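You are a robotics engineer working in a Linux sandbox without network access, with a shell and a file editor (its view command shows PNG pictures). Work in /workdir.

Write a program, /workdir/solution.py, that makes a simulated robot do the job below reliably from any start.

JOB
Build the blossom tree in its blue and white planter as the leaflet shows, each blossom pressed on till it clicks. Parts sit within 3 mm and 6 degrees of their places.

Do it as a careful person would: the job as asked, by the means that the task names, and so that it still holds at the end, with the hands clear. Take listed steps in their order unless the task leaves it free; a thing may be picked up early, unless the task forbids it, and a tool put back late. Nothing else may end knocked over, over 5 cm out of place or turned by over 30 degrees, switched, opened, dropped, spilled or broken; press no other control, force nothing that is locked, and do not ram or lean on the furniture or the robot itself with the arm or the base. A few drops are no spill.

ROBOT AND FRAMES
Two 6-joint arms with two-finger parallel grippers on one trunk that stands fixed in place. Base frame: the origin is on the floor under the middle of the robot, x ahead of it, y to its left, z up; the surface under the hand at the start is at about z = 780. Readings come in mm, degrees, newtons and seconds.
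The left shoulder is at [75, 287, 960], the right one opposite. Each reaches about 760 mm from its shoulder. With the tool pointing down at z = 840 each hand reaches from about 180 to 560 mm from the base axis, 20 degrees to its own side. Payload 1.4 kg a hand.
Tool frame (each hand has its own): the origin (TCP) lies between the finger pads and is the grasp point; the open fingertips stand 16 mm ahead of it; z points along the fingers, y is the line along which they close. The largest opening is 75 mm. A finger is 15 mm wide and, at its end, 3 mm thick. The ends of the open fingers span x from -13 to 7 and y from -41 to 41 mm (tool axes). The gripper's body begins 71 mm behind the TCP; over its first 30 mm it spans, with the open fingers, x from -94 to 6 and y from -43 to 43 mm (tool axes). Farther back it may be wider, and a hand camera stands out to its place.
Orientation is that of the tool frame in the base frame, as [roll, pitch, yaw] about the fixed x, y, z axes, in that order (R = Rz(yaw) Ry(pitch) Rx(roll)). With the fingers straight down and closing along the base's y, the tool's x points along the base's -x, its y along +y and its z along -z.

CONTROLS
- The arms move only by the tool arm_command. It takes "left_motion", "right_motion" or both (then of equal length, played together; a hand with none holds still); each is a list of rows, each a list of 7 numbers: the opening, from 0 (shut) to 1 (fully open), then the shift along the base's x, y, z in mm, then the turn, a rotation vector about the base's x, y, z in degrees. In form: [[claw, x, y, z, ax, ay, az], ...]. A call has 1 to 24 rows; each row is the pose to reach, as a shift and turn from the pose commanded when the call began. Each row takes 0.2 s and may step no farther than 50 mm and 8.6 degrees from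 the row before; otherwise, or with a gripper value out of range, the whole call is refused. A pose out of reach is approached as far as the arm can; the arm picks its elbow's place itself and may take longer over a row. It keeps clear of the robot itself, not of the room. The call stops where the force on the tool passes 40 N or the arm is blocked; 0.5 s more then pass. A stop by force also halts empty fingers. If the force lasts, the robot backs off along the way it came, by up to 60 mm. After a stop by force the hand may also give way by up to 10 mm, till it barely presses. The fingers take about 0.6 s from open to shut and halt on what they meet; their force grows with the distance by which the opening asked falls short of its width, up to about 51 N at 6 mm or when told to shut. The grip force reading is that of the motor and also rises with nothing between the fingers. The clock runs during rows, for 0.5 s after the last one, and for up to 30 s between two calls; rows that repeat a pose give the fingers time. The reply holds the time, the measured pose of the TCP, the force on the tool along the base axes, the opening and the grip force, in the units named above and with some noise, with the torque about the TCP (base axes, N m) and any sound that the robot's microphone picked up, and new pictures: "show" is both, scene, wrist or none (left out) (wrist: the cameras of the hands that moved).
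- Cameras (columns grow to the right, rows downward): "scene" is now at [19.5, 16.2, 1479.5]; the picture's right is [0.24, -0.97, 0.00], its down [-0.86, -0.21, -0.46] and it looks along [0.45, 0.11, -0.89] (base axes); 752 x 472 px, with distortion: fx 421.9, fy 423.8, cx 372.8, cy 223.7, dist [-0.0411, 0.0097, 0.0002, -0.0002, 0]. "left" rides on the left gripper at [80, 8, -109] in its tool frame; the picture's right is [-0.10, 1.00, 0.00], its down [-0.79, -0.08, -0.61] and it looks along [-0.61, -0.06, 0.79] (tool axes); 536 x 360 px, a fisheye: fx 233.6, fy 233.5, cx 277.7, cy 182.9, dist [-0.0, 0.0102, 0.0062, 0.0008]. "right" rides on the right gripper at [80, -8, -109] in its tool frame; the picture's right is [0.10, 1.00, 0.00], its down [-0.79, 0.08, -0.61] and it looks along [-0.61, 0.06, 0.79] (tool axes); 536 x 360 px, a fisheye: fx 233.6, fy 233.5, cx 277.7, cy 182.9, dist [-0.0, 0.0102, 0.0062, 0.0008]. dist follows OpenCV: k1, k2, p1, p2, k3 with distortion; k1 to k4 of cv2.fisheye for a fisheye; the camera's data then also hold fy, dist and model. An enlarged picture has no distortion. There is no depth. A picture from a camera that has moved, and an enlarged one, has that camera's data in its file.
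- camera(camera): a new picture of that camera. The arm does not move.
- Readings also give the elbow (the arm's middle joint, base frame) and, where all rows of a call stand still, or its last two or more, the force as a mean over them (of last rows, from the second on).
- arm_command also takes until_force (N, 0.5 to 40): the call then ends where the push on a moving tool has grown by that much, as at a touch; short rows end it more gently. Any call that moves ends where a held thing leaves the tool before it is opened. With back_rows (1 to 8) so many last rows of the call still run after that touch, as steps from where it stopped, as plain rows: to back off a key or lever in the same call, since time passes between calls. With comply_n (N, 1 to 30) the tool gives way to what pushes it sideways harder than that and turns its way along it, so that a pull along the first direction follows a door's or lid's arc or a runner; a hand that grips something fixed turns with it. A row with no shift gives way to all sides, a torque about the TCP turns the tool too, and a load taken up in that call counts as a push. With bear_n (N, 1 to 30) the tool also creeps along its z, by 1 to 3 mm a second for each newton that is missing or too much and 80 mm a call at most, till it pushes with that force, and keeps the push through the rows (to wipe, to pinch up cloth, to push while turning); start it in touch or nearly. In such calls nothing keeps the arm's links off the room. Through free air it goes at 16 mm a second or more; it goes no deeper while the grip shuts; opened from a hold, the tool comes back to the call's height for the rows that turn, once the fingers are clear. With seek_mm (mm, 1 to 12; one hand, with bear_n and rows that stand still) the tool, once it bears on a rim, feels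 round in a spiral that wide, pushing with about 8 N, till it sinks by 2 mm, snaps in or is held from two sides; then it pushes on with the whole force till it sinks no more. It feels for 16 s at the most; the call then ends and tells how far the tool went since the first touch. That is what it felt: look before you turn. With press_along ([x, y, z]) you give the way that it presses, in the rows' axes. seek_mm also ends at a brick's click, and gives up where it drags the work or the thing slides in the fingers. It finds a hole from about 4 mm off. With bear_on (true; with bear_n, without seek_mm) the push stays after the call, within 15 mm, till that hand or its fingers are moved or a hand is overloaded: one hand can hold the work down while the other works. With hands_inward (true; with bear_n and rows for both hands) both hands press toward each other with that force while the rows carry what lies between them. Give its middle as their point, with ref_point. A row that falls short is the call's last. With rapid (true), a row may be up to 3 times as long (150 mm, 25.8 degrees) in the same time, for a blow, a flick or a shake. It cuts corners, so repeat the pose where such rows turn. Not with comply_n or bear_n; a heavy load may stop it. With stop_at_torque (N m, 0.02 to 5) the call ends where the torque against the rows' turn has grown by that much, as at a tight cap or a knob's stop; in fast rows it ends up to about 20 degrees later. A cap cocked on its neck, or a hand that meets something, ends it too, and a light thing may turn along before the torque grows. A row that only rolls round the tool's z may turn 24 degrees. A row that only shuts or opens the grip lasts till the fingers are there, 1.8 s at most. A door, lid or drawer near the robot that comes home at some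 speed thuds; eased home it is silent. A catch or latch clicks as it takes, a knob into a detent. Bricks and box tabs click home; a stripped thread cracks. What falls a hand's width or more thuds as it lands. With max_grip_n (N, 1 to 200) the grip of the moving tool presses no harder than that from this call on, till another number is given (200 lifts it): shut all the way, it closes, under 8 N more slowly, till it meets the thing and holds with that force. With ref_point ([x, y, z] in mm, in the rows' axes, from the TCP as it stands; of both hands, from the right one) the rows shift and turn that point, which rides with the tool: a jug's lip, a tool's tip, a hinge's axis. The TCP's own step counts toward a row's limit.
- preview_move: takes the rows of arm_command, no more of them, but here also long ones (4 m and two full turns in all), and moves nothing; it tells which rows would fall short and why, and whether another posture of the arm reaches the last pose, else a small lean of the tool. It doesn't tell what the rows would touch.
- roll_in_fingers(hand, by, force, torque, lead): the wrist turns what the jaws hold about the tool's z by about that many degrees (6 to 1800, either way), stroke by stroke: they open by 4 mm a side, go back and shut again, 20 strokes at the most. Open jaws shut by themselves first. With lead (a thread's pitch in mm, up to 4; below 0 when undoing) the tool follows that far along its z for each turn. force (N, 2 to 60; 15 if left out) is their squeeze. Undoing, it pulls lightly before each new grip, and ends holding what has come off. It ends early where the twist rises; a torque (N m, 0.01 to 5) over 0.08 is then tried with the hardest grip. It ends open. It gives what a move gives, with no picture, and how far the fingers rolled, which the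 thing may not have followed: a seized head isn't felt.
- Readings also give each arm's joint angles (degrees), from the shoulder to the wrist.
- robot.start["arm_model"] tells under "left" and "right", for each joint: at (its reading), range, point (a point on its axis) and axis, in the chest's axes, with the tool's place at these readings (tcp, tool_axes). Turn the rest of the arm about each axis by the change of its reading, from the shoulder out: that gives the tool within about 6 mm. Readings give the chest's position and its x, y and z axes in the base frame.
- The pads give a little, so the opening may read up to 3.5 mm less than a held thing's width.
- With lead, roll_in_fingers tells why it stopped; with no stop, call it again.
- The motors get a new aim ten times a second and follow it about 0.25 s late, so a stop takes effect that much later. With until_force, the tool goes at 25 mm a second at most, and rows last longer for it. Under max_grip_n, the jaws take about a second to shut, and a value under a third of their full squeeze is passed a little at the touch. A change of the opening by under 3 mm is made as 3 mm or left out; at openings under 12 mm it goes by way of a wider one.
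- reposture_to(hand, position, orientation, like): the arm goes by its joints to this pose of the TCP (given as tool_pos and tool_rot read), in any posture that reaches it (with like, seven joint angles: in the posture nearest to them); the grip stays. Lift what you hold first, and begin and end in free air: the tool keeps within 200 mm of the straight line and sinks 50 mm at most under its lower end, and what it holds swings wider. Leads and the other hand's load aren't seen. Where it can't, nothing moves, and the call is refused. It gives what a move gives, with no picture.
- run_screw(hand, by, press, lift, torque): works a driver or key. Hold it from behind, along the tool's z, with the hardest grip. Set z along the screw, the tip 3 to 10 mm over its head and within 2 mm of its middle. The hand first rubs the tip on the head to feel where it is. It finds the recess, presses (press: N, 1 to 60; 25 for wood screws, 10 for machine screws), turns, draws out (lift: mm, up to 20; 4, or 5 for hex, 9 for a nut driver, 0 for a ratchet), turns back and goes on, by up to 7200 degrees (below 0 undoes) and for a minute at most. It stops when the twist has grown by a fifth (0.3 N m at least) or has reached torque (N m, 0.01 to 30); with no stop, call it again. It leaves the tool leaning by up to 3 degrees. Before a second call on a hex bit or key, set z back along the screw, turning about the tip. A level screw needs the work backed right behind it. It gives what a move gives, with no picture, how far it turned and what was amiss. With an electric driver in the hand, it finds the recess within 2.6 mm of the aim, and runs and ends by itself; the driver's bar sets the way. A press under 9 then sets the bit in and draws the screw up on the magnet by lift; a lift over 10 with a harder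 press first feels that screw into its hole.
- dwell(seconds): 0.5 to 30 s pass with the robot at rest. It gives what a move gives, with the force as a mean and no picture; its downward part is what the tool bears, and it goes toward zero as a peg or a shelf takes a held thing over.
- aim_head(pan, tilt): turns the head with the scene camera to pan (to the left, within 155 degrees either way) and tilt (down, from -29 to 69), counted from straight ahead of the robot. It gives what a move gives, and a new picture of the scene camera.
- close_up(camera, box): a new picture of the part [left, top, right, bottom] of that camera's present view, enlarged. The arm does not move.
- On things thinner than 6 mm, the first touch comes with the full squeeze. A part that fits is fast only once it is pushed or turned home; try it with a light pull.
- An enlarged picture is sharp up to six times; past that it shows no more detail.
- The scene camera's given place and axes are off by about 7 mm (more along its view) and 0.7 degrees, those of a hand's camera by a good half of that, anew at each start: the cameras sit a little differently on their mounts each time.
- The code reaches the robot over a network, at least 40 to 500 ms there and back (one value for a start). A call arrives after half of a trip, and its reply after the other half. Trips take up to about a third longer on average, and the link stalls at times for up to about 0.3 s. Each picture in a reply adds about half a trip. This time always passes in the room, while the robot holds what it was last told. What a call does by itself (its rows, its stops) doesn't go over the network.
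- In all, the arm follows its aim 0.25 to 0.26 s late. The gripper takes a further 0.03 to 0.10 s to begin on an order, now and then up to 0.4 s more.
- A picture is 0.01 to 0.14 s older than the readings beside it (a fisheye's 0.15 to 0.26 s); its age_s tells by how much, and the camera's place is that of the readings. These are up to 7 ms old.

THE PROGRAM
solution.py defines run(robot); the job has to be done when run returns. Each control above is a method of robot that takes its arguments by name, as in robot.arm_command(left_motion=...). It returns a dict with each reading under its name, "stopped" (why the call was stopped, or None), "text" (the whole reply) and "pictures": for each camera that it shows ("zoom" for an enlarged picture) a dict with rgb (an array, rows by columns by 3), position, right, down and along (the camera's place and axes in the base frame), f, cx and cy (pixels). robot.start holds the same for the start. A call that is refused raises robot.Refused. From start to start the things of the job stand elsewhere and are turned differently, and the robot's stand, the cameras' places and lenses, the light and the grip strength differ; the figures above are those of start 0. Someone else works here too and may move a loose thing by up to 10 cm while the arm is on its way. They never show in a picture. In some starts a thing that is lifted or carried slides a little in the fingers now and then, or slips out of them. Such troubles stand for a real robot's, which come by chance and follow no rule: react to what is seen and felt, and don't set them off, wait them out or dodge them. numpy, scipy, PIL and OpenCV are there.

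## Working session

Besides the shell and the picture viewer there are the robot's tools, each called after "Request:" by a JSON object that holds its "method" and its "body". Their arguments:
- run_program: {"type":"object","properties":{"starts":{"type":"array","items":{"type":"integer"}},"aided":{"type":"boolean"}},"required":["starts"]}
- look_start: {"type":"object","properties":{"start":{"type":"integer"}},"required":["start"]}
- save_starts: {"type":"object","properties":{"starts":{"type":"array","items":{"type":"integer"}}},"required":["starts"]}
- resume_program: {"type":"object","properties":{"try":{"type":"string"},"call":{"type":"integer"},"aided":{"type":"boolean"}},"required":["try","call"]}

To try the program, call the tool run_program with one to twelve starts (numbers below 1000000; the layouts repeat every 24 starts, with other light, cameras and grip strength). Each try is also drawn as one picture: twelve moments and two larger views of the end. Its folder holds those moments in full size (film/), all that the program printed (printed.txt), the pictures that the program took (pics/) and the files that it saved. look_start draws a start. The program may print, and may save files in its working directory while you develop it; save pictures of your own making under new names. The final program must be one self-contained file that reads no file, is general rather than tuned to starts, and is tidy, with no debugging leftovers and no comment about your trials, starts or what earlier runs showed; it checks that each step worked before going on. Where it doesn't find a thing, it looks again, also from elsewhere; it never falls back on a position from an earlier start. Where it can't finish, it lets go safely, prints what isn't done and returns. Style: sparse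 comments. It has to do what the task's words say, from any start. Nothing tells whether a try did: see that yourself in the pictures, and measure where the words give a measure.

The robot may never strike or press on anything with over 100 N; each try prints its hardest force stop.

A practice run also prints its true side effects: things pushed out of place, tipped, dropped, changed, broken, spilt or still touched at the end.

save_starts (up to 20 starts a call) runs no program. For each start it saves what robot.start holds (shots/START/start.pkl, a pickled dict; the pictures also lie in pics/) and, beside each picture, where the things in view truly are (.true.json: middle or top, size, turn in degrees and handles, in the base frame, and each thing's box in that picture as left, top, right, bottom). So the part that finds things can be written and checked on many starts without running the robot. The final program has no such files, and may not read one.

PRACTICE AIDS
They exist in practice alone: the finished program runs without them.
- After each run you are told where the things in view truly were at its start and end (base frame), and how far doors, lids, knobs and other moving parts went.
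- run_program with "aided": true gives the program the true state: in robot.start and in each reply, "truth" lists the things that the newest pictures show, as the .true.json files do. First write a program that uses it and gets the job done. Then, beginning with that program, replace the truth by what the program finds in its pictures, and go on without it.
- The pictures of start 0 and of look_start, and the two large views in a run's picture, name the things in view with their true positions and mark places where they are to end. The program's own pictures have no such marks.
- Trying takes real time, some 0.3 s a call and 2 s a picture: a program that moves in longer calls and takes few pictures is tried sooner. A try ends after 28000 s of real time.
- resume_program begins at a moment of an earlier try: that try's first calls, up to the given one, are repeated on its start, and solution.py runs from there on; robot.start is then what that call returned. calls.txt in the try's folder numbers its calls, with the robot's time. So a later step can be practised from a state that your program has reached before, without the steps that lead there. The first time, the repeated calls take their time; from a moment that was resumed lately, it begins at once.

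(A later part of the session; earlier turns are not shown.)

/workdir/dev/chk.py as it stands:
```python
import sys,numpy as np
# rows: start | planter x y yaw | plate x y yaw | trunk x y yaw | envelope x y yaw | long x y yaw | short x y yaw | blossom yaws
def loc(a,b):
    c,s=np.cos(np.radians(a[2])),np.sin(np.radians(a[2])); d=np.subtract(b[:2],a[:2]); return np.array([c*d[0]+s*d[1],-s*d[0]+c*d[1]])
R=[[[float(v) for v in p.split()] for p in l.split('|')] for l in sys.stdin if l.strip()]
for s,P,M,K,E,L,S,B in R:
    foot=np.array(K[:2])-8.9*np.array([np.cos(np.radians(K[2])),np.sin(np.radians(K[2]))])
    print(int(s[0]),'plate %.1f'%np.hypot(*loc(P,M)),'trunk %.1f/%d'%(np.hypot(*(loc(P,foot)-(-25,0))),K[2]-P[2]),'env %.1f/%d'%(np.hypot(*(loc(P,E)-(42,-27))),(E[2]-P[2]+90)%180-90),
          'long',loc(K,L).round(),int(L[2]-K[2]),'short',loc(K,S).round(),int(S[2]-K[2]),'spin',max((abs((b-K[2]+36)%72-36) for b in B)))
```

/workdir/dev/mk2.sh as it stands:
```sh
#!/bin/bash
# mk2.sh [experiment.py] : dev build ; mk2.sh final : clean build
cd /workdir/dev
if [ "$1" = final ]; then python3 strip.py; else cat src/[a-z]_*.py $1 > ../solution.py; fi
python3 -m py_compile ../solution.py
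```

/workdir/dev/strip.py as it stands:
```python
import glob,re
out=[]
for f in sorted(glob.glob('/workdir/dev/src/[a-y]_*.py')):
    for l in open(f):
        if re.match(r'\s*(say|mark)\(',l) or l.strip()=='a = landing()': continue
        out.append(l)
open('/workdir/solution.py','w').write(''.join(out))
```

```bash
cd /workdir; (cd dev; ./mk2.sh final); grep -c "SECOND LOOK" runs/056_*/dev.txt; awk '/PLAN moss/{p=1} /PLAN trunk/{p=0} p' runs/056_start111/dev.txt | sed 's/ blossom:[^ ]*//g' | cut -c1-130 | head -130
```

```text
runs/056_start111/dev.txt:1
runs/056_start115/dev.txt:0
runs/056_start117/dev.txt:0
runs/056_start132/dev.txt:0
[17] PLAN moss plate left 0.4 28 [18.73  9.4  28.95] [-0.34  0.   -0.94] goal
[20] look21 0.2s planter:0.89(1.9,0.4) moss plate:0.93(1.5,0.3) finger:0.98 finger:0.99
[22] look22 0.2s planter:0.74(0.5,0.1) moss plate:0.94(0.6,0.1) finger:0.96 finger:0.95
[23] grasp err [ 1.74 -0.4   0.31]
[24] grasp err [-0.77 -0.2  -1.67]
[25] width 28.1 28
[26] look23 0.3s planter:0.00(0.0,0.0) moss plate:0.94(0.9,0.2)
[27] lifted 24.0 2.3 28.1 burden -0.0
[28] look24 0.1s planter:0.66(0.3,0.0) moss plate:0.92(0.5,0.1)
[28] risen 20.9 24.0
[31] look25 0.2s planter:0.55(0.8,0.1) moss plate:0.90(0.6,0.2)
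[31] look26 0.2s planter:0.55(1.2,0.2) moss plate:0.90(0.9,0.1)
[31] look27 0.2s planter:0.55(1.3,0.3) moss plate:0.90(0.9,0.1)
[31] SECOND LOOK planter
[32] look28 0.3s planter:0.98(1.0,0.2) moss plate:0.96(0.7,0.3)
[32] head insight 0.48
[34] spotter [ 23.59  11.31 102.49  30.87  48.99 -87.79] 0.98
[37] look29 0.4s planter:0.93(1.4,0.2) moss plate:0.93(0.3,0.1) envelope:0.71(0.7,0.9)
[40] look30 0.3s planter:0.95(0.2,0.0) moss plate:0.88(0.2,0.0) envelope:0.69(0.1,0.1)
[40] hover [-0.18 -0.72] [ 0.09 -0.69] 3.7
[41] hover [0.62 0.7 ] [0.62 0.7 ] 4.1
[42] hover [0.72 1.06] [0.72 1.06] 3.1
[45] look31 0.3s planter:0.94(0.1,0.0) moss plate:0.90(0.1,0.1) envelope:0.70(0.1,0.1)
[45] hover [-0.3  -0.39] [-0.31 -0.54] 4.2
[46] PECK [-0.54 -0.78  0.19] [1.5 0.2 1.8]
[48] look32 0.3s planter:0.94(0.1,0.0) moss plate:0.90(0.2,0.6) envelope:0.74(0.0,0.0)
[48] seen [-0.59 -1.04  0.77] [-0.34  0.43  0.44]
[51] look33 0.3s planter:0.94(0.2,0.1) moss plate:0.92(0.3,0.1) envelope:0.67(0.0,0.0)
[54] look34 0.4s planter:0.94(0.1,0.0) moss plate:0.91(0.1,0.1) envelope:0.68(0.0,0.0)
[54] hover [0.01 0.12] [-0.27 -0.22] 4.2
[55] PECK [-0.24 -0.86  0.23] [-0.5  0.4  0.2]
[57] look35 0.4s planter:0.94(0.1,0.0) moss plate:0.89(0.3,0.6) envelope:0.74(0.0,0.0)
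[57] seen [-0.32 -0.72  0.56] [-0.55  0.45  0.43]
[60] look36 0.4s planter:0.93(0.1,0.1) moss plate:0.90(0.2,0.2) envelope:0.64(0.0,0.0)
[63] look37 0.4s planter:0.94(0.1,0.0) moss plate:0.89(0.2,0.1) envelope:0.73(0.0,0.0)
[63] hover [0.01 0.78] [0.11 0.68] 5.6
[64] hover [ 0.9  -0.72] [ 0.9  -0.72] 5.5
[65] hover [-1.06  0.17] [-1.06  0.17] 5.1
[66] hover [1.17 1.62] [1.17 1.62] 4.1
[67] hover [0.35 0.76] [0.35 0.76] 4.2
[70] look38 0.3s planter:0.94(0.1,0.0) moss plate:0.90(0.1,0.1) envelope:0.71(0.0,0.0)
[70] hover [-0.52 -0.71] [-0.31 -1.14] 5.3
[71] hover [-0.73 -0.18] [-0.73 -0.18] 4.3
[72] PECK [-0.8   0.15 -2.17] [-1.1  0.4 -0.5]
[74] look39 0.3s planter:0.95(0.1,0.0) moss plate:0.90(0.6,2.1) envelope:0.87(0.0,0.0)
[74] seen [-1.03 -0.18 -1.5 ] [-1.79  0.4   0.48]
[77] look40 0.3s planter:0.95(0.2,0.1) moss plate:0.90(0.2,0.2) envelope:0.69(0.0,0.0)
[80] look41 0.3s planter:0.95(0.0,0.0) moss plate:0.88(0.2,0.1) envelope:0.82(0.0,0.0)
[80] hover [-0.19  0.42] [-0.66  0.48] 3.4
[81] hover [-0.37  0.48] [-0.37  0.48] 3.3
[82] PECK [-0.02  0.27 -0.19] [-0.8  0.3  0.6]
[84] look42 0.3s planter:0.94(0.2,0.0) moss plate:0.84(0.2,0.3) envelope:0.90(0.0,0.0)
[84] look43 0.3s planter:0.93(0.8,0.0) moss plate:0.84(0.3,0.3) envelope:0.90(0.0,0.0)
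[84] seen [0.2  0.24 0.07] [ 0.52  0.5  -0.1 ]
[87] look44 0.3s planter:0.94(0.1,0.1) moss plate:0.92(0.4,0.2) envelope:0.68(0.0,0.0)
[90] look45 0.3s planter:0.93(0.2,0.0) moss plate:0.89(0.2,0.1) envelope:0.77(0.0,0.0)
[90] hover [ 0.57 -0.05] [ 1.95 -0.67] 4.4
[91] hover [-0.23  0.85] [-0.23  0.85] 5.4
[94] look46 0.4s planter:0.93(0.0,0.0) moss plate:0.90(0.2,0.1) envelope:0.81(0.0,0.0)
[94] hover [0.3  0.18] [-0.07  0.18] 4.3
[95] PECK [-0.13  0.04  0.55] [-1.5  0.2 -0.2]
[97] look47 0.3s planter:0.94(0.1,0.0) moss plate:0.91(0.2,0.4) envelope:0.86(0.0,0.0)
[97] seen [-0.3  -0.1   1.12] [-0.21  0.38  0.07]
[100] look48 0.3s planter:0.93(0.2,0.1) moss plate:0.90(0.3,0.1) envelope:0.71(0.0,0.0)
[103] look49 0.3s planter:0.93(0.1,0.1) moss plate:0.90(0.1,0.1) envelope:0.81(0.0,0.0)
[103] hover [0.36 0.26] [0.27 0.35] 4.7
[104] PECK [ 0.49  0.29 -0.2 ] [-0.2  0.6  2.1]
[106] look50 0.3s planter:0.91(0.3,0.1) moss plate:0.87(0.1,0.5) envelope:0.94(0.0,0.1)
[106] seen [ 0.78  0.47 -0.07] [-0.31  0.57 -0.09]
[109] look51 0.3s planter:0.94(0.3,0.0) moss plate:0.90(0.4,0.2) envelope:0.79(0.0,0.0)
[112] look52 0.3s planter:0.94(0.1,0.0) moss plate:0.89(0.0,0.1) envelope:0.87(0.0,0.0)
[112] hover [ 0.52 -0.52] [ 0.35 -0.73] 4.6
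[113] hover [0.78 1.26] [0.78 1.26] 2.4
[114] hover [0.86 0.88] [0.86 0.88] 4.1
[115] hover [-0.34  1.57] [-0.34  1.57] 2.5
[118] look53 0.3s planter:0.94(0.0,0.0) moss plate:0.91(0.1,0.1) envelope:0.93(0.0,0.0)
[118] hover [0.26 0.54] [0.58 0.43] 2.8
[119] PECK [ 0.58  0.44 -2.04] [-2.9  0.8 -0.4]
[121] look54 0.3s planter:0.94(0.0,0.0) moss plate:0.91(0.9,2.3) envelope:0.96(0.0,0.0)
[121] seen [-0.15 -0.12 -1.03] [-1.68  0.22  0.63]
[124] look55 0.3s planter:0.91(0.1,0.0) moss plate:0.91(0.1,0.2) envelope:0.87(0.0,0.0)
[127] look56 0.3s planter:0.94(0.0,0.0) moss plate:0.90(0.1,0.1) envelope:0.88(0.0,0.0)
[127] hover [-0.17  0.33] [-0.09  0.12] 5.6
[128] PECK [-0.24  0.13 -0.46] [-1.   0.4  0.6]
[130] look57 0.3s planter:0.93(0.2,0.0) moss plate:0.88(0.1,0.8) envelope:0.96(0.0,0.1)
[130] seen [-0.1   0.08 -0.34] [ 0.77  0.18 -0.16]
[133] look58 0.3s planter:0.94(0.1,0.0) moss plate:0.92(0.1,0.2) envelope:0.88(0.0,0.0)
[133] TROUBLE the moss plate does not go into its place 
[139] CHECKPOINT 139
[139] PLAN moss plate left 1.5 27.8 [16.6  10.06 31.39] [-0.26  0.03 -0.97] goal
[142] look59 0.3s planter:0.91(0.3,0.0) moss plate:0.92(0.5,0.2) envelope:0.67(0.0,0.0)
[142] head insight 0.46
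[143] spotter [ 24.04  10.25 103.62  29.12  49.73 -87.22] 0.99
[146] look60 0.4s planter:0.79(0.2,0.1) moss plate:0.91(0.1,0.1) envelope:0.64(0.0,0.0)
[146] look61 0.4s planter:0.80(1.4,0.2) moss plate:0.91(0.1,0.2) envelope:0.67(0.0,0.0)
[149] look62 0.3s planter:0.94(0.1,0.0) moss plate:0.89(0.1,0.1) envelope:0.96(0.0,0.0)
[149] hover [1.45 0.38] [1.61 0.45] 2.4
[150] hover [ 0.71 -0.03] [ 0.71 -0.03] 4.8
[153] look63 0.3s planter:0.94(0.0,0.0) moss plate:0.90(0.1,0.1) envelope:1.00(0.0,0.0)
[153] hover [-0.4  -0.36] [ 0.18 -0.77] 3.2
[154] hover [-0.17 -0.58] [-0.17 -0.58] 4.2
[155] PECK [ 0.56  0.25 -4.34] [ 1.  -1.2 -0.3]
[157] look64 0.4s planter:0.94(0.3,0.1) moss plate:0.84(1.0,0.7) envelope:0.97(0.0,0.1)
[157] look65 0.4s planter:0.91(0.2,0.1) moss plate:0.87(1.2,0.9) envelope:0.97(0.0,0.1)
[157] seen [-1.42  0.69 -3.93] [0.22 0.24 0.15]
[161] look66 0.3s planter:0.95(0.4,0.2) moss plate:0.85(0.4,0.4) envelope:0.97(0.0,0.0)
[161] sunk [ 0.73 -0.49  0.84  0.16  0.28  0.06] [ 0.2  0.3 -1.5]
[165] look67 0.5s planter:0.94(0.4,0.1) moss plate:0.89(0.3,0.3) finger:0.94 finger:0.99 trunk:0.94(0.8,0.2) envelope:0.65(0.7,0.2
[165] left [-0.64 -0.92  0.82  0.03 -0.09  0.14]
[165] CHECKPOINT 165
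[165] CHECKPOINT 165
```

```bash
cd /workdir; grep -B8 -A12 "TROUBLE" runs/056_start115/dev.txt | cut -c1-200; grep -h "TWIST carry>release\|TWIST click>pinch  " runs/056_start117/dev.txt
```

```text
[505] lifted 25.7 1.4 11.3 burden -0.1
[506] look154 0.0s blossom:0.89(0.4,1.8)
[506] risen 26.1 25.7
[509] look155 0.1s blossom:0.89(0.6,0.5)
[514] look156 0.3s planter:1.00(0.3,0.4) blossom:0.00(0.6,0.1) finger:0.70 finger:0.59
[514] look157 0.2s planter:1.00(0.3,0.4) blossom:0.00(0.6,0.1) finger:0.70 finger:0.59
[514] look158 0.3s planter:1.00(0.3,0.4) blossom:0.00(0.6,0.1) finger:0.70 finger:0.59
[514] look159 0.3s planter:1.00(0.3,0.4) blossom:0.00(0.6,0.1) finger:0.70 finger:0.59
[514] TROUBLE the blossom is not where it was expected 
[516] CHECKPOINT 516
[518] look160 0.0s blossom:0.94(3.5,17.7)
[518] ident [287.33 -20.37 792.8 ] 54 0.45 1.54 1.0
[518] look161 0.0s blossom:0.94(2.8,14.5)
[518] ident [287.35 -20.48 792.74] 54 0.4 1.55 1.0
[518] look162 0.0s blossom:0.94(1.6,26.5)
[518] ident [287.4  -20.61 792.72] 54 0.4 1.54 1.0
[518] look163 0.0s blossom:0.41(12.6,3.0)
[518] FOUND blossom bloss(3,5,2|-2,54/54)
[520] PLAN blossom left 1.5 31 [ 7.4  -2.4  20.45] [-0.67  0.22 -0.71] goal
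[524] look164 0.2s blossom:0.97(0.5,0.4) finger:1.00 finger:0.93
[527] look165 0.2s blossom:0.96(0.1,0.1) finger:1.00 finger:0.93
[297] TWIST carry>release                on long branch  est  -0.4 true  -1.0  tilt  3.2/ 3 z 948
[312] TWIST click>pinch                  on long branch  est  -2.2 true   0.0  tilt  3.8/ 4 z 947
[351] TWIST carry>release                on short branch est  -0.9 true  -1.0  tilt  3.9/ 4 z 962
[367] TWIST click>pinch                  on short branch est  -1.0 true  -2.0  tilt  3.9/ 4 z 961
[414] TWIST carry>release                on long branch  est   0.7 true   1.0  tilt  3.3/ 3 z 934
[429] TWIST click>pinch                  on long branch  est   0.8 true   0.0  tilt  3.7/ 4 z 933
[460] TWIST carry>release                on short branch est   2.7 true   4.0  tilt  4.0/ 4 z 962
[474] TWIST click>pinch                  on short branch est   3.8 true   5.0  tilt  3.9/ 4 z 961
[508] TWIST carry>release                on trunk        est  -0.4 true  -1.0  tilt  0.3/ 0 z 966
[543] TWIST carry>release                on trunk        est  -0.2 true   0.0  tilt  0.5/ 0 z 984
```

```bash
cd /workdir; cp solution.py dev/old/final_057.py; rm -rf dev/old/src_057; cp -r dev/src dev/old/src_057; grep -n "say(\|mark(\|Dev\.\|open(\|pickle\|truth" solution.py; diff dev/old/final_053.py solution.py | grep -c '^[<>]'; sed -n 1,20p solution.py
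```

```text
44
"""Builds the blossom tree: plate, trunk, envelope, two branches and six blossoms.

Every part has a model. Their poses and the errors of the arms and cameras are kept in one belief that is fitted
to the pictures, and each move is planned from that belief. Lengths are in mm, angles in degrees.
"""
import contextlib
import functools
import itertools

import cv2
import numpy as np
from scipy.spatial import ConvexHull
from scipy.spatial.transform import Rotation

TABLE = 780.0
X, Y, UP = np.eye(3)


# ---------------------------------------------------------------- geometry
```

Request:
{"method": "run_program", "body": {"starts": [133,134,135,136,137,138,139,140,141,142,143,144]}}

```text
start 133: the program ran to its end; ended at 1305 s after 595 calls; force stops 0; side effects: none; picture: runs/057_start133/film.png
truly, at the start (base frame, mm): planter middle [473.0, 12.0, 806.0], turned -88.0 degrees; moss plate middle [357.0, 77.0, 801.0], turned -85.0 degrees; tree trunk middle [484.0, 351.0, 878.0], turned -89.0 degrees; lucky envelope middle [486.0, 240.0, 846.0], turned -89.0 degrees; long branch middle [374.0, 404.0, 837.0], turned -89.0 degrees; short branch middle [371.0, 279.0, 831.0], turned -89.0 degrees; blossom middle [333.0, -126.0, 790.0], turned 8.0 degrees; blossom middle [296.0, -48.0, 790.0], turned 60.0 degrees; blossom middle [294.0, -249.0, 798.0], turned 118.0 degrees; blossom middle [491.0, -111.0, 790.0], turned 17.0 degrees; blossom middle [503.0, -171.0, 790.0], turned 133.0 degrees; blossom middle [406.0, -252.0, 798.0], turned -171.0 degrees; blossom board middle [373.0, -223.0, 786.0], turned -93.0 degrees; branch rack middle [429.0, 339.0, 804.0], turned -89.0 degrees; parcel middle [595.0, 110.0, 805.0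], turned -90.0 degrees; parcel middle [595.0, -160.0, 815.0], turned -90.0 degrees
truly, at the end (base frame, mm): planter middle [473.0, 12.0, 806.0], turned -88.0 degrees; moss plate middle [473.0, 12.0, 847.0], turned -88.0 degrees; tree trunk middle [473.0, 28.0, 894.0], turned -87.0 degrees; lucky envelope middle [448.0, -30.0, 846.0], turned -88.0 degrees; long branch middle [459.0, 119.0, 909.0], turned -87.0 degrees; short branch middle [462.0, -51.0, 930.0], turned -87.0 degrees; blossom middle [442.0, -39.0, 961.0], turned -16.0 degrees; blossom middle [446.0, 111.0, 947.0], turned 128.0 degrees; blossom middle [480.0, -77.0, 961.0], turned 59.0 degrees; blossom middle [464.0, 157.0, 933.0], turned 128.0 degrees; blossom middle [472.0, 55.0, 966.0], turned 129.0 degrees; blossom middle [474.0, 9.0, 984.0], turned -16.0 degrees; blossom tree leaflet middle [385.0, -532.0, 913.0], turned -86.0 degrees; branch rack middle [429.0, 339.0, 804.0], turned -89.0 degrees; blossom board middle [373.0, -223.0, 786.0], turned -93.0 degrees; ink pad middle [430.0, 610.0, 788.0], turned -90.0 degrees
Setback: the right arm stopped: out of reach.
Setback: the right hand does not get to the blossom.
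The blossom tree is built.

start 134: the program ran to its end; ended at 1156 s after 544 calls; force stops 0; side effects: none; picture: runs/057_start134/film.png
truly, at the start (base frame, mm): planter middle [418.0, 101.0, 806.0], turned -89.0 degrees; moss plate middle [274.0, 146.0, 801.0], turned 5.0 degrees; tree trunk middle [402.0, 479.0, 878.0], turned -101.0 degrees; lucky envelope middle [381.0, 370.0, 846.0], turned -101.0 degrees; long branch middle [306.0, 554.0, 837.0], turned -101.0 degrees; short branch middle [277.0, 432.0, 831.0], turned -101.0 degrees; blossom middle [270.0, -168.0, 798.0], turned 49.0 degrees; blossom middle [471.0, -100.0, 790.0], turned -78.0 degrees; blossom middle [369.0, -19.0, 790.0], turned 135.0 degrees; blossom middle [336.0, -180.0, 798.0], turned -124.0 degrees; blossom middle [330.0, 260.0, 790.0], turned 20.0 degrees; blossom middle [299.0, 16.0, 790.0], turned -51.0 degrees; blossom board middle [337.0, -149.0, 786.0], turned -92.0 degrees; parcel middle [545.0, 210.0, 805.0], turned -90.0 degrees; parcel middle [545.0, 70.0, 810.0], turned -90.0 degrees; parcel middle [545.0, -60.0, 815.0], turned -90.0 degrees
truly, at the end (base frame, mm): planter middle [418.0, 101.0, 806.0], turned -89.0 degrees; moss plate middle [418.0, 102.0, 847.0], turned -89.0 degrees; tree trunk middle [418.0, 117.0, 894.0], turned -88.0 degrees; lucky envelope middle [394.0, 59.0, 846.0], turned -89.0 degrees; long branch middle [406.0, 208.0, 909.0], turned -88.0 degrees; short branch middle [406.0, 38.0, 931.0], turned -88.0 degrees; blossom middle [424.0, 12.0, 960.0], turned 57.0 degrees; blossom middle [417.0, 144.0, 966.0], turned -17.0 degrees; blossom middle [412.0, 247.0, 933.0], turned -88.0 degrees; blossom middle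 [418.0, 98.0, 984.0], turned -88.0 degrees; blossom middle [387.0, 51.0, 961.0], turned -17.0 degrees; blossom middle [393.0, 201.0, 947.0], turned -19.0 degrees; blossom tree leaflet middle [346.0, -447.0, 913.0], turned -91.0 degrees; branch rack middle [346.0, 479.0, 804.0], turned -101.0 degrees; bead pouch middle [545.0, -370.0, 787.0], turned -90.0 degrees; charm mould middle [560.0, 415.0, 793.0], turned 90.0 degrees
The blossom tree is built.

start 135: the program ran to its end; ended at 1071 s after 582 calls; force stops 0; side effects: none; picture: runs/057_start135/film.png
truly, at the start (base frame, mm): planter middle [483.0, 108.0, 806.0], turned 88.0 degrees; moss plate middle [464.0, -52.0, 801.0], turned 170.0 degrees; tree trunk middle [548.0, 388.0, 878.0], turned -86.0 degrees; lucky envelope middle [555.0, 278.0, 846.0], turned -86.0 degrees; long branch middle [436.0, 437.0, 837.0], turned -86.0 degrees; short branch middle [438.0, 312.0, 831.0], turned -86.0 degrees; blossom middle [323.0, -178.0, 790.0], turned -39.0 degrees; blossom middle [453.0, -245.0, 798.0], turned -175.0 degrees; blossom middle [449.0, -156.0, 798.0], turned 143.0 degrees; blossom middle [385.0, 102.0, 790.0], turned 43.0 degrees; blossom middle [389.0, 193.0, 790.0], turned 17.0 degrees; blossom middle [310.0, -3.0, 790.0], turned -155.0 degrees; branch rack middle [494.0, 374.0, 804.0], turned -86.0 degrees; blossom board middle [462.0, -214.0, 786.0], turned -91.0 degrees; parcel middle [645.0, 110.0, 805.0], turned -90.0 degrees; charm mould middle [660.0, 315.0, 793.0], turned 90.0 degrees
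truly, at the end (base frame, mm): planter middle [483.0, 108.0, 806.0], turned 88.0 degrees; moss plate middle [482.0, 109.0, 847.0], turned 88.0 degrees; tree trunk middle [482.0, 92.0, 894.0], turned 89.0 degrees; lucky envelope middle [511.0, 150.0, 846.0], turned -92.0 degrees; long branch middle [490.0, 1.0, 909.0], turned 89.0 degrees; short branch middle [498.0, 171.0, 930.0], turned 89.0 degrees; blossom middle [517.0, 157.0, 961.0], turned 15.0 degrees; blossom middle [483.0, -37.0, 933.0], turned -123.0 degrees; blossom middle [504.0, 8.0, 947.0], turned 159.0 degrees; blossom middle [482.0, 111.0, 984.0], turned 17.0 degrees; blossom middle [482.0, 198.0, 961.0], turned 17.0 degrees; blossom middle [481.0, 65.0, 966.0], turned -126.0 degrees; blossom tree leaflet middle [436.0, -548.0, 913.0], turned -86.0 degrees; branch rack middle [494.0, 374.0, 804.0], turned -86.0 degrees; blossom board middle [462.0, -214.0, 786.0], turned -91.0 degrees; ink pad middle [480.0, 610.0, 788.0], turned -90.0 degrees
The blossom tree is built.

start 136: the program ran to its end; ended at 1191 s after 573 calls; force stops 0; side effects: none; picture: runs/057_start136/film.png
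truly, at the start (base frame, mm): planter middle [467.0, -56.0, 806.0], turned -87.0 degrees; moss plate middle [330.0, -40.0, 801.0], turned -90.0 degrees; tree trunk middle [447.0, 256.0, 878.0], turned -84.0 degrees; lucky envelope middle [458.0, 146.0, 846.0], turned -84.0 degrees; long branch middle [334.0, 300.0, 837.0], turned -84.0 degrees; short branch middle [340.0, 176.0, 831.0], turned -84.0 degrees; blossom middle [340.0, 63.0, 790.0], turned -105.0 degrees; blossom middle [272.0, -147.0, 790.0], turned 154.0 degrees; blossom middle [438.0, -211.0, 798.0], turned -81.0 degrees; blossom middle [430.0, -313.0, 798.0], turned 50.0 degrees; blossom middle [497.0, -205.0, 790.0], turned -91.0 degrees; blossom middle [322.0, -308.0, 798.0], turned 0.0 degrees; blossom board middle [374.0, -252.0, 786.0], turned -92.0 degrees; branch rack middle [393.0, 240.0, 804.0], turned -84.0 degrees; parcel middle [595.0, -210.0, 815.0], turned -90.0 degrees; parcel middle [595.0, -80.0, 810.0], turned -90.0 degrees
truly, at the end (base frame, mm): planter middle [467.0, -56.0, 806.0], turned -87.0 degrees; moss plate middle [466.0, -55.0, 847.0], turned -88.0 degrees; tree trunk middle [466.0, -40.0, 894.0], turned -88.0 degrees; lucky envelope middle [442.0, -98.0, 846.0], turned -87.0 degrees; long branch middle [453.0, 51.0, 909.0], turned -88.0 degrees; short branch middle [454.0, -119.0, 930.0], turned -88.0 degrees; blossom middle [459.0, 89.0, 933.0], turned -160.0 degrees; blossom middle [440.0, 43.0, 947.0], turned -160.0 degrees; blossom middle [472.0, -145.0, 961.0], turned -159.0 degrees; blossom middle [434.0, -107.0, 961.0], turned 53.0 degrees; blossom middle [465.0, -13.0, 966.0], turned -16.0 degrees; blossom middle [467.0, -59.0, 984.0], turned 56.0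 degrees; blossom tree leaflet middle [408.0, -574.0, 913.0], turned -92.0 degrees; blossom board middle [374.0, -252.0, 786.0], turned -92.0 degrees; ink pad middle [430.0, 560.0, 788.0], turned -90.0 degrees; branch rack middle [393.0, 240.0, 804.0], turned -84.0 degrees
The blossom tree is built.

start 137: the program ran to its end; ended at 1281 s after 551 calls; force stops 0; side effects: none; picture: runs/057_start137/film.png
truly, at the start (base frame, mm): planter middle [403.0, -40.0, 806.0], turned -91.0 degrees; moss plate middle [293.0, -54.0, 801.0], turned -90.0 degrees; tree trunk middle [413.0, 314.0, 878.0], turned -84.0 degrees; lucky envelope middle [424.0, 203.0, 846.0], turned -84.0 degrees; long branch middle [300.0, 357.0, 837.0], turned -84.0 degrees; short branch middle [307.0, 233.0, 831.0], turned -84.0 degrees; blossom middle [449.0, -165.0, 790.0], turned -40.0 degrees; blossom middle [238.0, -293.0, 798.0], turned -28.0 degrees; blossom middle [375.0, 91.0, 790.0], turned -76.0 degrees; blossom middle [351.0, -273.0, 798.0], turned 109.0 degrees; blossom middle [249.0, -168.0, 790.0], turned 83.0 degrees; blossom middle [358.0, -155.0, 790.0], turned -4.0 degrees; blossom board middle [318.0, -278.0, 786.0], turned -89.0 degrees; branch rack middle [360.0, 297.0, 804.0], turned -84.0 degrees; parcel middle [545.0, -210.0, 815.0], turned -90.0 degrees; parcel middle [545.0, -80.0, 810.0], turned -90.0 degrees
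truly, at the end (base frame, mm): planter middle [403.0, -40.0, 806.0], turned -91.0 degrees; moss plate middle [403.0, -39.0, 847.0], turned -91.0 degrees; tree trunk middle [404.0, -24.0, 894.0], turned -90.0 degrees; lucky envelope middle [376.0, -82.0, 846.0], turned -91.0 degrees; long branch middle [394.0, 67.0, 909.0], turned -90.0 degrees; short branch middle [389.0, -103.0, 930.0], turned -90.0 degrees; blossom middle [405.0, -129.0, 961.0], turned -17.0 degrees; blossom middle [404.0, 3.0, 966.0], turned 126.0 degrees; blossom middle [401.0, 106.0, 933.0], turned -90.0 degrees; blossom middle [369.0, -89.0, 961.0], turned 123.0 degrees; blossom middle [380.0, 60.0, 947.0], turned 127.0 degrees; blossom middle [404.0, -43.0, 984.0], turned -18.0 degrees; blossom tree leaflet middle [357.0, -598.0, 913.0], turned -92.0 degrees; branch rack middle [360.0, 297.0, 804.0], turned -84.0 degrees; blossom board middle [318.0, -278.0, 786.0], turned -89.0 degrees; ink pad middle [380.0, 560.0, 788.0], turned -90.0 degrees
The blossom tree is built.

start 138: the program ran to its end; ended at 1502 s after 631 calls; force stops 0; side effects: none; picture: runs/057_start138/film.png
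truly, at the start (base frame, mm): planter middle [468.0, -121.0, 806.0], turned -78.0 degrees; moss plate middle [330.0, -73.0, 801.0], turned -86.0 degrees; tree trunk middle [473.0, 295.0, 878.0], turned -82.0 degrees; lucky envelope middle [488.0, 185.0, 846.0], turned -82.0 degrees; long branch middle [358.0, 335.0, 837.0], turned -82.0 degrees; short branch middle [369.0, 210.0, 831.0], turned -82.0 degrees; blossom middle [365.0, 46.0, 790.0], turned -108.0 degrees; blossom middle [329.0, -351.0, 798.0], turned -169.0 degrees; blossom middle [459.0, 95.0, 790.0], turned -31.0 degrees; blossom middle [269.0, -326.0, 790.0], turned -22.0 degrees; blossom middle [422.0, -259.0, 798.0], turned 32.0 degrees; blossom middle [337.0, -183.0, 790.0], turned 147.0 degrees; thank-you card middle [310.0, 550.0, 780.0], turned -90.0 degrees; ink pad middle [430.0, 510.0, 788.0], turned -90.0 degrees; blossom board middle [401.0, -298.0, 786.0], turned -91.0 degrees; branch rack middle [420.0, 277.0, 804.0], turned -82.0 degrees
truly, at the end (base frame, mm): planter middle [468.0, -121.0, 806.0], turned -78.0 degrees; moss plate middle [467.0, -121.0, 847.0], turned -78.0 degrees; tree trunk middle [465.0, -106.0, 894.0], turned -77.0 degrees; lucky envelope middle [451.0, -168.0, 846.0], turned -78.0 degrees; long branch middle [435.0, -19.0, 909.0], turned -77.0 degrees; short branch middle [467.0, -186.0, 930.0], turned -77.0 degrees; blossom middle [445.0, -177.0, 961.0], turned -153.0 degrees; blossom middle [469.0, -124.0, 984.0], turned -77.0 degrees; blossom middle [434.0, 20.0, 933.0], turned -78.0 degrees; blossom middle [459.0, -79.0, 966.0], turned 66.0 degrees; blossom middle [489.0, -208.0, 961.0], turned 67.0 degrees; blossom middle [424.0, -29.0, 947.0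], turned 137.0 degrees; blossom tree leaflet middle [379.0, -633.0, 913.0], turned -88.0 degrees; blossom board middle [401.0, -298.0, 786.0], turned -91.0 degrees; ink pad middle [430.0, 510.0, 788.0], turned -90.0 degrees; branch rack middle [420.0, 277.0, 804.0], turned -82.0 degrees
Setback: the right arm stopped: stopped in row 5 (right hand): the held thing left the tool; the commanded pose is now the measured one.
Setback: the long branch is not where it was expected.
The blossom tree is built.

start 139: the program ran to its end; ended at 1212 s after 641 calls; force stops 0; side effects: none; picture: runs/057_start139/film.png
truly, at the start (base frame, mm): planter middle [417.0, -13.0, 806.0], turned -94.0 degrees; moss plate middle [289.0, -33.0, 801.0], turned -99.0 degrees; tree trunk middle [383.0, 308.0, 878.0], turned -86.0 degrees; lucky envelope middle [392.0, 198.0, 846.0], turned -86.0 degrees; long branch middle [272.0, 355.0, 838.0], turned -86.0 degrees; short branch middle [275.0, 230.0, 831.0], turned -86.0 degrees; blossom middle [292.0, -123.0, 790.0], turned -113.0 degrees; blossom middle [220.0, -139.0, 790.0], turned 85.0 degrees; blossom middle [348.0, -190.0, 798.0], turned 112.0 degrees; blossom middle [463.0, -238.0, 790.0], turned 19.0 degrees; blossom middle [274.0, -285.0, 798.0], turned -151.0 degrees; blossom middle [333.0, -281.0, 798.0], turned 45.0 degrees; blossom board middle [325.0, -244.0, 786.0], turned -90.0 degrees; branch rack middle [329.0, 293.0, 804.0], turned -86.0 degrees; parcel middle [545.0, -210.0, 815.0], turned -90.0 degrees; bead pouch middle [545.0, -330.0, 787.0], turned -90.0 degrees
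truly, at the end (base frame, mm): planter middle [417.0, -13.0, 806.0], turned -94.0 degrees; moss plate middle [416.0, -12.0, 847.0], turned -94.0 degrees; tree trunk middle [418.0, 3.0, 894.0], turned -94.0 degrees; lucky envelope middle [387.0, -52.0, 846.0], turned -94.0 degrees; long branch middle [414.0, 94.0, 909.0], turned -94.0 degrees; short branch middle [397.0, -75.0, 930.0], turned -94.0 degrees; blossom middle [416.0, -16.0, 984.0], turned 49.0 degrees; blossom middle [424.0, 132.0, 933.0], turned -21.0 degrees; blossom middle [401.0, 88.0, 947.0], turned 119.0 degrees; blossom middle [420.0, 30.0, 966.0], turned 49.0 degrees; blossom middle [412.0, -102.0, 961.0], turned -93.0 degrees; blossom middle [379.0, -60.0, 961.0], turned 47.0 degrees; blossom tree leaflet middle [324.0, -586.0, 913.0], turned -87.0 degrees; branch rack middle [324.0, 294.0, 804.0], turned -87.0 degrees; ink pad middle [380.0, 560.0, 788.0], turned -90.0 degrees; blossom board middle [325.0, -244.0, 786.0], turned -90.0 degrees
Setback: the short branch binds.
Setback: the blossom is not where it was expected.
Setback: the blossom is not where it was expected.
The blossom tree is built.

start 140: the program ran to its end; ended at 1155 s after 531 calls; force stops 0; side effects: none; picture: runs/057_start140/film.png
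truly, at the start (base frame, mm): planter middle [402.0, 34.0, 806.0], turned -84.0 degrees; moss plate middle [281.0, 73.0, 801.0], turned -91.0 degrees; tree trunk middle [426.0, 450.0, 878.0], turned -82.0 degrees; lucky envelope middle [441.0, 340.0, 846.0], turned -82.0 degrees; long branch middle [311.0, 490.0, 837.0], turned -82.0 degrees; short branch middle [323.0, 365.0, 831.0], turned -82.0 degrees; blossom middle [289.0, -56.0, 790.0], turned -128.0 degrees; blossom middle [468.0, -147.0, 790.0], turned -150.0 degrees; blossom middle [312.0, 185.0, 790.0], turned 142.0 degrees; blossom middle [272.0, -207.0, 798.0], turned 98.0 degrees; blossom middle [452.0, -88.0, 790.0], turned -31.0 degrees; blossom middle [234.0, -33.0, 790.0], turned -179.0 degrees; blossom board middle [345.0, -155.0, 786.0], turned -90.0 degrees; parcel middle [545.0, 160.0, 805.0], turned -90.0 degrees; parcel middle [545.0, -110.0, 815.0], turned -90.0 degrees; parcel middle [545.0, 20.0, 810.0], turned -90.0 degrees
truly, at the end (base frame, mm): planter middle [402.0, 34.0, 806.0], turned -84.0 degrees; moss plate middle [402.0, 34.0, 847.0], turned -84.0 degrees; tree trunk middle [401.0, 49.0, 894.0], turned -84.0 degrees; lucky envelope middle [381.0, -11.0, 846.0], turned -84.0 degrees; long branch middle [381.0, 139.0, 909.0], turned -84.0 degrees; short branch middle [395.0, -31.0, 930.0], turned -84.0 degrees; blossom middle [368.0, 130.0, 947.0], turned -85.0 degrees; blossom middle [403.0, 31.0, 984.0], turned -84.0 degrees; blossom middle [414.0, -55.0, 961.0], turned 61.0 degrees; blossom middle [374.0, -19.0, 961.0], turned 131.0 degrees; blossom middle [384.0, 178.0, 933.0], turned 132.0 degrees; blossom middle [398.0, 76.0, 966.0], turned -155.0 degrees; blossom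 tree leaflet middle [342.0, -475.0, 913.0], turned -94.0 degrees; branch rack middle [373.0, 432.0, 804.0], turned -82.0 degrees; charm mould middle [560.0, 440.0, 793.0], turned 90.0 degrees; charm mould middle [560.0, 365.0, 793.0], turned 90.0 degrees
The blossom tree is built.

start 141: the program ran to its end; ended at 1688 s after 814 calls; force stops 0; side effects: none; picture: runs/057_start141/film.png
truly, at the start (base frame, mm): planter middle [509.0, -3.0, 806.0], turned -90.0 degrees; moss plate middle [392.0, -49.0, 801.0], turned -90.0 degrees; tree trunk middle [493.0, 255.0, 878.0], turned -96.0 degrees; lucky envelope middle [482.0, 144.0, 846.0], turned -96.0 degrees; long branch middle [391.0, 321.0, 837.0], turned -96.0 degrees; short branch middle [372.0, 197.0, 831.0], turned -96.0 degrees; blossom middle [512.0, -119.0, 790.0], turned 156.0 degrees; blossom middle [304.0, -236.0, 790.0], turned 49.0 degrees; blossom middle [366.0, -305.0, 798.0], turned -74.0 degrees; blossom middle [439.0, -153.0, 790.0], turned -27.0 degrees; blossom middle [556.0, -205.0, 790.0], turned 31.0 degrees; blossom middle [543.0, -321.0, 792.0], turned 111.0 degrees; blossom tree leaflet middle [420.0, -566.0, 913.0], turned -92.0 degrees; branch rack middle [437.0, 249.0, 804.0], turned -96.0 degrees; blossom board middle [445.0, -255.0, 786.0], turned -90.0 degrees; parcel middle [645.0, 60.0, 805.0], turned -90.0 degrees
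truly, at the end (base frame, mm): planter middle [509.0, -3.0, 806.0], turned -90.0 degrees; moss plate middle [508.0, -3.0, 847.0], turned -90.0 degrees; tree trunk middle [508.0, 13.0, 894.0], turned -92.0 degrees; lucky envelope middle [482.0, -46.0, 846.0], turned -90.0 degrees; long branch middle [501.0, 104.0, 909.0], turned -92.0 degrees; short branch middle [491.0, -66.0, 930.0], turned -92.0 degrees; blossom middle [488.0, 97.0, 947.0], turned 124.0 degrees; blossom middle [510.0, 142.0, 933.0], turned 51.0 degrees; blossom middle [507.0, -93.0, 961.0], turned -19.0 degrees; blossom middle [472.0, -52.0, 961.0], turned -23.0 degrees; blossom middle [509.0, 40.0, 966.0], turned 52.0 degrees; blossom middle [508.0, -6.0, 984.0], turned -92.0 degrees; blossom tree leaflet middle [420.0, -566.0, 913.0], turned -92.0 degrees; branch rack middle [437.0, 249.0, 804.0], turned -96.0 degrees; ink pad middle [480.0, 560.0, 788.0], turned -90.0 degrees; blossom board middle [445.0, -254.0, 786.0], turned -90.0 degrees
Setback: the blossom is not where it was expected.
Setback: the blossom is not where it was expected.
Setback: the blossom is not where it was expected.
Setback: the blossom is not where it was expected.
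Setback: the blossom is not where it was expected.
Setback: the blossom is not where it was expected.
Setback: the blossom is not where it was expected.
The blossom tree is built.

start 142: the program ran to its end; ended at 1270 s after 578 calls; force stops 0; side effects: none; picture: runs/057_start142/film.png
truly, at the start (base frame, mm): planter middle [405.0, 97.0, 806.0], turned -67.0 degrees; moss plate middle [253.0, 13.0, 801.0], turned 79.0 degrees; tree trunk middle [402.0, 385.0, 878.0], turned -85.0 degrees; lucky envelope middle [411.0, 274.0, 846.0], turned -85.0 degrees; long branch middle [289.0, 430.0, 837.0], turned -85.0 degrees; short branch middle [294.0, 306.0, 831.0], turned -85.0 degrees; blossom middle [452.0, -237.0, 791.0], turned -180.0 degrees; blossom middle [287.0, -96.0, 790.0], turned -3.0 degrees; blossom middle [305.0, -223.0, 798.0], turned 65.0 degrees; blossom middle [222.0, -228.0, 790.0], turned -78.0 degrees; blossom middle [262.0, 151.0, 790.0], turned -161.0 degrees; blossom middle [439.0, -34.0, 790.0], turned 48.0 degrees; blossom board middle [352.0, -170.0, 786.0], turned -84.0 degrees; parcel middle [545.0, -110.0, 815.0], turned -90.0 degrees; branch rack middle [348.0, 369.0, 804.0], turned -85.0 degrees; parcel middle [545.0, 160.0, 805.0], turned -90.0 degrees
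truly, at the end (base frame, mm): planter middle [405.0, 97.0, 806.0], turned -67.0 degrees; moss plate middle [404.0, 97.0, 847.0], turned -67.0 degrees; tree trunk middle [399.0, 111.0, 894.0], turned -65.0 degrees; lucky envelope middle [398.0, 47.0, 846.0], turned 113.0 degrees; long branch middle [352.0, 190.0, 909.0], turned -65.0 degrees; short branch middle [418.0, 33.0, 930.0], turned -65.0 degrees; blossom middle [407.0, 94.0, 984.0], turned -65.0 degrees; blossom middle [344.0, 179.0, 947.0], turned 79.0 degrees; blossom middle [343.0, 228.0, 933.0], turned 76.0 degrees; blossom middle [388.0, 136.0, 966.0], turned 78.0 degrees; blossom middle [395.0, 37.0, 961.0], turned -137.0 degrees; blossom middle [444.0, 16.0, 961.0], turned 7.0 degrees; blossom tree leaflet middle [352.0, -492.0, 913.0], turned -94.0 degrees; branch rack middle [348.0, 369.0, 804.0], turned -85.0 degrees; bead pouch middle [545.0, -420.0, 787.0], turned -90.0 degrees; bead pouch middle [545.0, -325.0, 787.0], turned -90.0 degrees
The blossom tree is built.

start 143: the program ran to its end; ended at 1177 s after 628 calls; force stops 0; side effects: none; picture: runs/057_start143/film.png
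truly, at the start (base frame, mm): planter middle [507.0, 18.0, 806.0], turned -98.0 degrees; moss plate middle [377.0, 13.0, 801.0], turned -91.0 degrees; tree trunk middle [500.0, 374.0, 878.0], turned -96.0 degrees; lucky envelope middle [489.0, 264.0, 846.0], turned -96.0 degrees; long branch middle [398.0, 440.0, 837.0], turned -96.0 degrees; short branch middle [380.0, 316.0, 831.0], turned -96.0 degrees; blossom middle [365.0, 159.0, 790.0], turned 143.0 degrees; blossom middle [472.0, -116.0, 790.0], turned 120.0 degrees; blossom middle [454.0, 194.0, 790.0], turned 157.0 degrees; blossom middle [474.0, -266.0, 798.0], turned -179.0 degrees; blossom middle [392.0, -108.0, 790.0], turned -52.0 degrees; blossom middle [548.0, -156.0, 790.0], turned 127.0 degrees; blossom board middle [416.0, -222.0, 786.0], turned -91.0 degrees; thank-you card middle [360.0, 650.0, 780.0], turned -90.0 degrees; branch rack middle [444.0, 369.0, 804.0], turned -96.0 degrees; ink pad middle [480.0, 610.0, 788.0], turned -90.0 degrees
truly, at the end (base frame, mm): planter middle [507.0, 18.0, 806.0], turned -98.0 degrees; moss plate middle [506.0, 18.0, 847.0], turned -98.0 degrees; tree trunk middle [509.0, 33.0, 894.0], turned -99.0 degrees; lucky envelope middle [474.0, -20.0, 846.0], turned -99.0 degrees; long branch middle [513.0, 125.0, 909.0], turned -99.0 degrees; short branch middle [482.0, -42.0, 930.0], turned -99.0 degrees; blossom middle [465.0, -26.0, 961.0], turned 114.0 degrees; blossom middle [495.0, -71.0, 961.0], turned 118.0 degrees; blossom middle [526.0, 162.0, 933.0], turned -170.0 degrees; blossom middle [506.0, 14.0, 984.0], turned -28.0 degrees; blossom middle [499.0, 120.0, 947.0], turned -27.0 degrees; blossom middle [513.0, 60.0, 966.0], turned 117.0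 degrees; blossom tree leaflet middle [434.0, -527.0, 913.0], turned -89.0 degrees; branch rack middle [444.0, 369.0, 804.0], turned -96.0 degrees; blossom board middle [416.0, -222.0, 786.0], turned -91.0 degrees; ink pad middle [480.0, 610.0, 788.0], turned -90.0 degrees
Setback: the left hand does not get to the blossom.
Setback: the right hand does not get to the blossom.
Setback: the blossom is not where it was expected.
The blossom tree is built.

start 144: the program ran to its end; ended at 1214 s after 589 calls; force stops 0; side effects: none; picture: runs/057_start144/film.png
truly, at the start (base frame, mm): planter middle [404.0, 40.0, 806.0], turned -91.0 degrees; moss plate middle [279.0, 18.0, 801.0], turned -99.0 degrees; tree trunk middle [418.0, 352.0, 878.0], turned -106.0 degrees; lucky envelope middle [387.0, 245.0, 846.0], turned -106.0 degrees; long branch middle [330.0, 435.0, 837.0], turned -106.0 degrees; short branch middle [289.0, 317.0, 831.0], turned -106.0 degrees; blossom middle [429.0, -125.0, 790.0], turned 97.0 degrees; blossom middle [274.0, -110.0, 790.0], turned -65.0 degrees; blossom middle [328.0, -301.0, 791.0], turned 144.0 degrees; blossom middle [228.0, -270.0, 790.0], turned 151.0 degrees; blossom middle [353.0, -130.0, 790.0], turned -105.0 degrees; blossom middle [305.0, -198.0, 798.0], turned 153.0 degrees; blossom board middle [365.0, -229.0, 786.0], turned -90.0 degrees; blossom tree leaflet middle [335.0, -555.0, 913.0], turned -94.0 degrees; bead pouch middle [545.0, -280.0, 787.0], turned -90.0 degrees; bead pouch middle [545.0, -375.0, 787.0], turned -90.0 degrees
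truly, at the end (base frame, mm): planter middle [404.0, 40.0, 806.0], turned -91.0 degrees; moss plate middle [404.0, 41.0, 847.0], turned -91.0 degrees; tree trunk middle [404.0, 56.0, 894.0], turned -91.0 degrees; lucky envelope middle [377.0, -1.0, 846.0], turned -91.0 degrees; long branch middle [396.0, 147.0, 909.0], turned -91.0 degrees; short branch middle [388.0, -22.0, 931.0], turned -91.0 degrees; blossom middle [404.0, -49.0, 961.0], turned 125.0 degrees; blossom middle [382.0, 141.0, 947.0], turned -20.0 degrees; blossom middle [404.0, 37.0, 984.0], turned -162.0 degrees; blossom middle [405.0, 83.0, 966.0], turned 53.0 degrees; blossom middle [369.0, -9.0, 961.0], turned -92.0 degrees; blossom middle [403.0, 186.0, 933.0], turned -91.0 degrees; blossom tree leaflet middle [335.0, -555.0, 913.0], turned -94.0 degrees; branch rack middle [363.0, 357.0, 804.0], turned -106.0 degrees; blossom board middle [366.0, -229.0, 786.0], turned -90.0 degrees; bead pouch middle [545.0, -375.0, 787.0], turned -90.0 degrees
The blossom tree is built.
```

```bash
cd /workdir; python3 dev/chk.py <<'EOF'
133|473 12 -88|473 12 -88|473 28 -87|448 -30 -88|459 119 -87|462 -51 -87|-16 128 59 128 129 -16
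134|418 101 -89|418 102 -89|418 117 -88|394 59 -89|406 208 -88|406 38 -88|57 -17 -88 -88 -17 -19
135|483 108 88|482 109 88|482 92 89|511 150 -92|490 1 89|498 171 89|15 -123 159 17 17 -126
136|467 -56 -87|466 -55 -88|466 -40 -88|442 -98 -87|453 51 -88|454 -119 -88|-160 -160 -159 53 -16 56
137|403 -40 -91|403 -39 -91|404 -24 -90|376 -82 -91|394 67 -90|389 -103 -90|-17 126 -90 123 127 -18
138|468 -121 -78|467 -121 -78|465 -106 -77|451 -168 -78|435 -19 -77|467 -186 -77|-153 -77 -78 66 67 137
139|417 -13 -94|416 -12 -94|418 3 -94|387 -52 -94|414 94 -94|397 -75 -94|49 -21 119 49 -93 47
140|402 34 -84|402 34 -84|401 49 -84|381 -11 -84|381 139 -84|395 -31 -84|-85 -84 61 131 132 -155
141|509 -3 -90|508 -3 -90|508 13 -92|482 -46 -90|501 104 -92|491 -66 -92|124 51 -19 -23 52 -92
142|405 97 -67|404 97 -67|399 111 -65|398 47 113|352 190 -65|418 33 -65|-65 79 76 78 -137 7
143|507 18 -98|506 18 -98|509 33 -99|474 -20 -99|513 125 -99|482 -42 -99|114 118 -170 -28 -27 117
144|404 40 -91|404 41 -91|404 56 -91|377 -1 -91|396 147 -91|388 -22 -91|125 -20 -162 53 -92 -91
EOF
grep -n -i "left the tool\|thud" runs/057_start13[38]/calls.txt runs/057_start141/calls.txt | cut -c1-200; head -5 runs/057_start141/calls.txt | cut -c1-200
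```

```text
133 plate 0.0 trunk 0.4/1 env 1.1/0 long [-92.  -9.] 0 short [ 78. -15.] 0 spin 2.0
134 plate 1.0 trunk 0.2/1 env 2.3/0 long [-91.  -9.] 0 short [ 79. -15.] 0 spin 3.0
135 plate 1.4 trunk 0.3/1 env 1.1/0 long [-91. -10.] 0 short [ 79. -15.] 0 spin 4.0
136 plate 1.4 trunk 0.1/-1 env 1.4/0 long [-91. -10.] 0 short [ 79. -15.] 0 spin 3.0
137 plate 1.0 trunk 0.6/1 env 0.9/0 long [-91. -10.] 0 short [ 79. -15.] 0 spin 3.0
138 plate 1.0 trunk 0.8/1 env 0.7/0 long [-92. -10.] 0 short [ 78. -16.] 0 spin 4.0
139 plate 1.4 trunk 0.1/0 env 1.0/0 long [-90. -10.] 0 short [ 79. -16.] 0 spin 3.0
140 plate 0.0 trunk 1.2/0 env 1.5/0 long [-92. -10.] 0 short [ 79. -14.] 0 spin 1.0
141 plate 1.0 trunk 0.7/-2 env 1.0/0 long [-91. -10.] 0 short [ 80. -14.] 0 spin 3.0
142 plate 1.0 trunk 0.9/2 env 1.6/0 long [-91.  -9.] 0 short [ 79. -16.] 0 spin 3.0
143 plate 1.0 trunk 1.0/-1 env 0.4/-1 long [-91. -10.] 0 short [ 78. -15.] 0 spin 3.0
144 plate 1.0 trunk 0.3/0 env 0.9/0 long [-91. -10.] 0 short [ 78. -15.] 0 spin 1.0
1 5.3 s arm_command
2 6.3 s reposture_to
3 6.5 s close_up
4 11.9 s arm_command
5 12.8 s reposture_to
```

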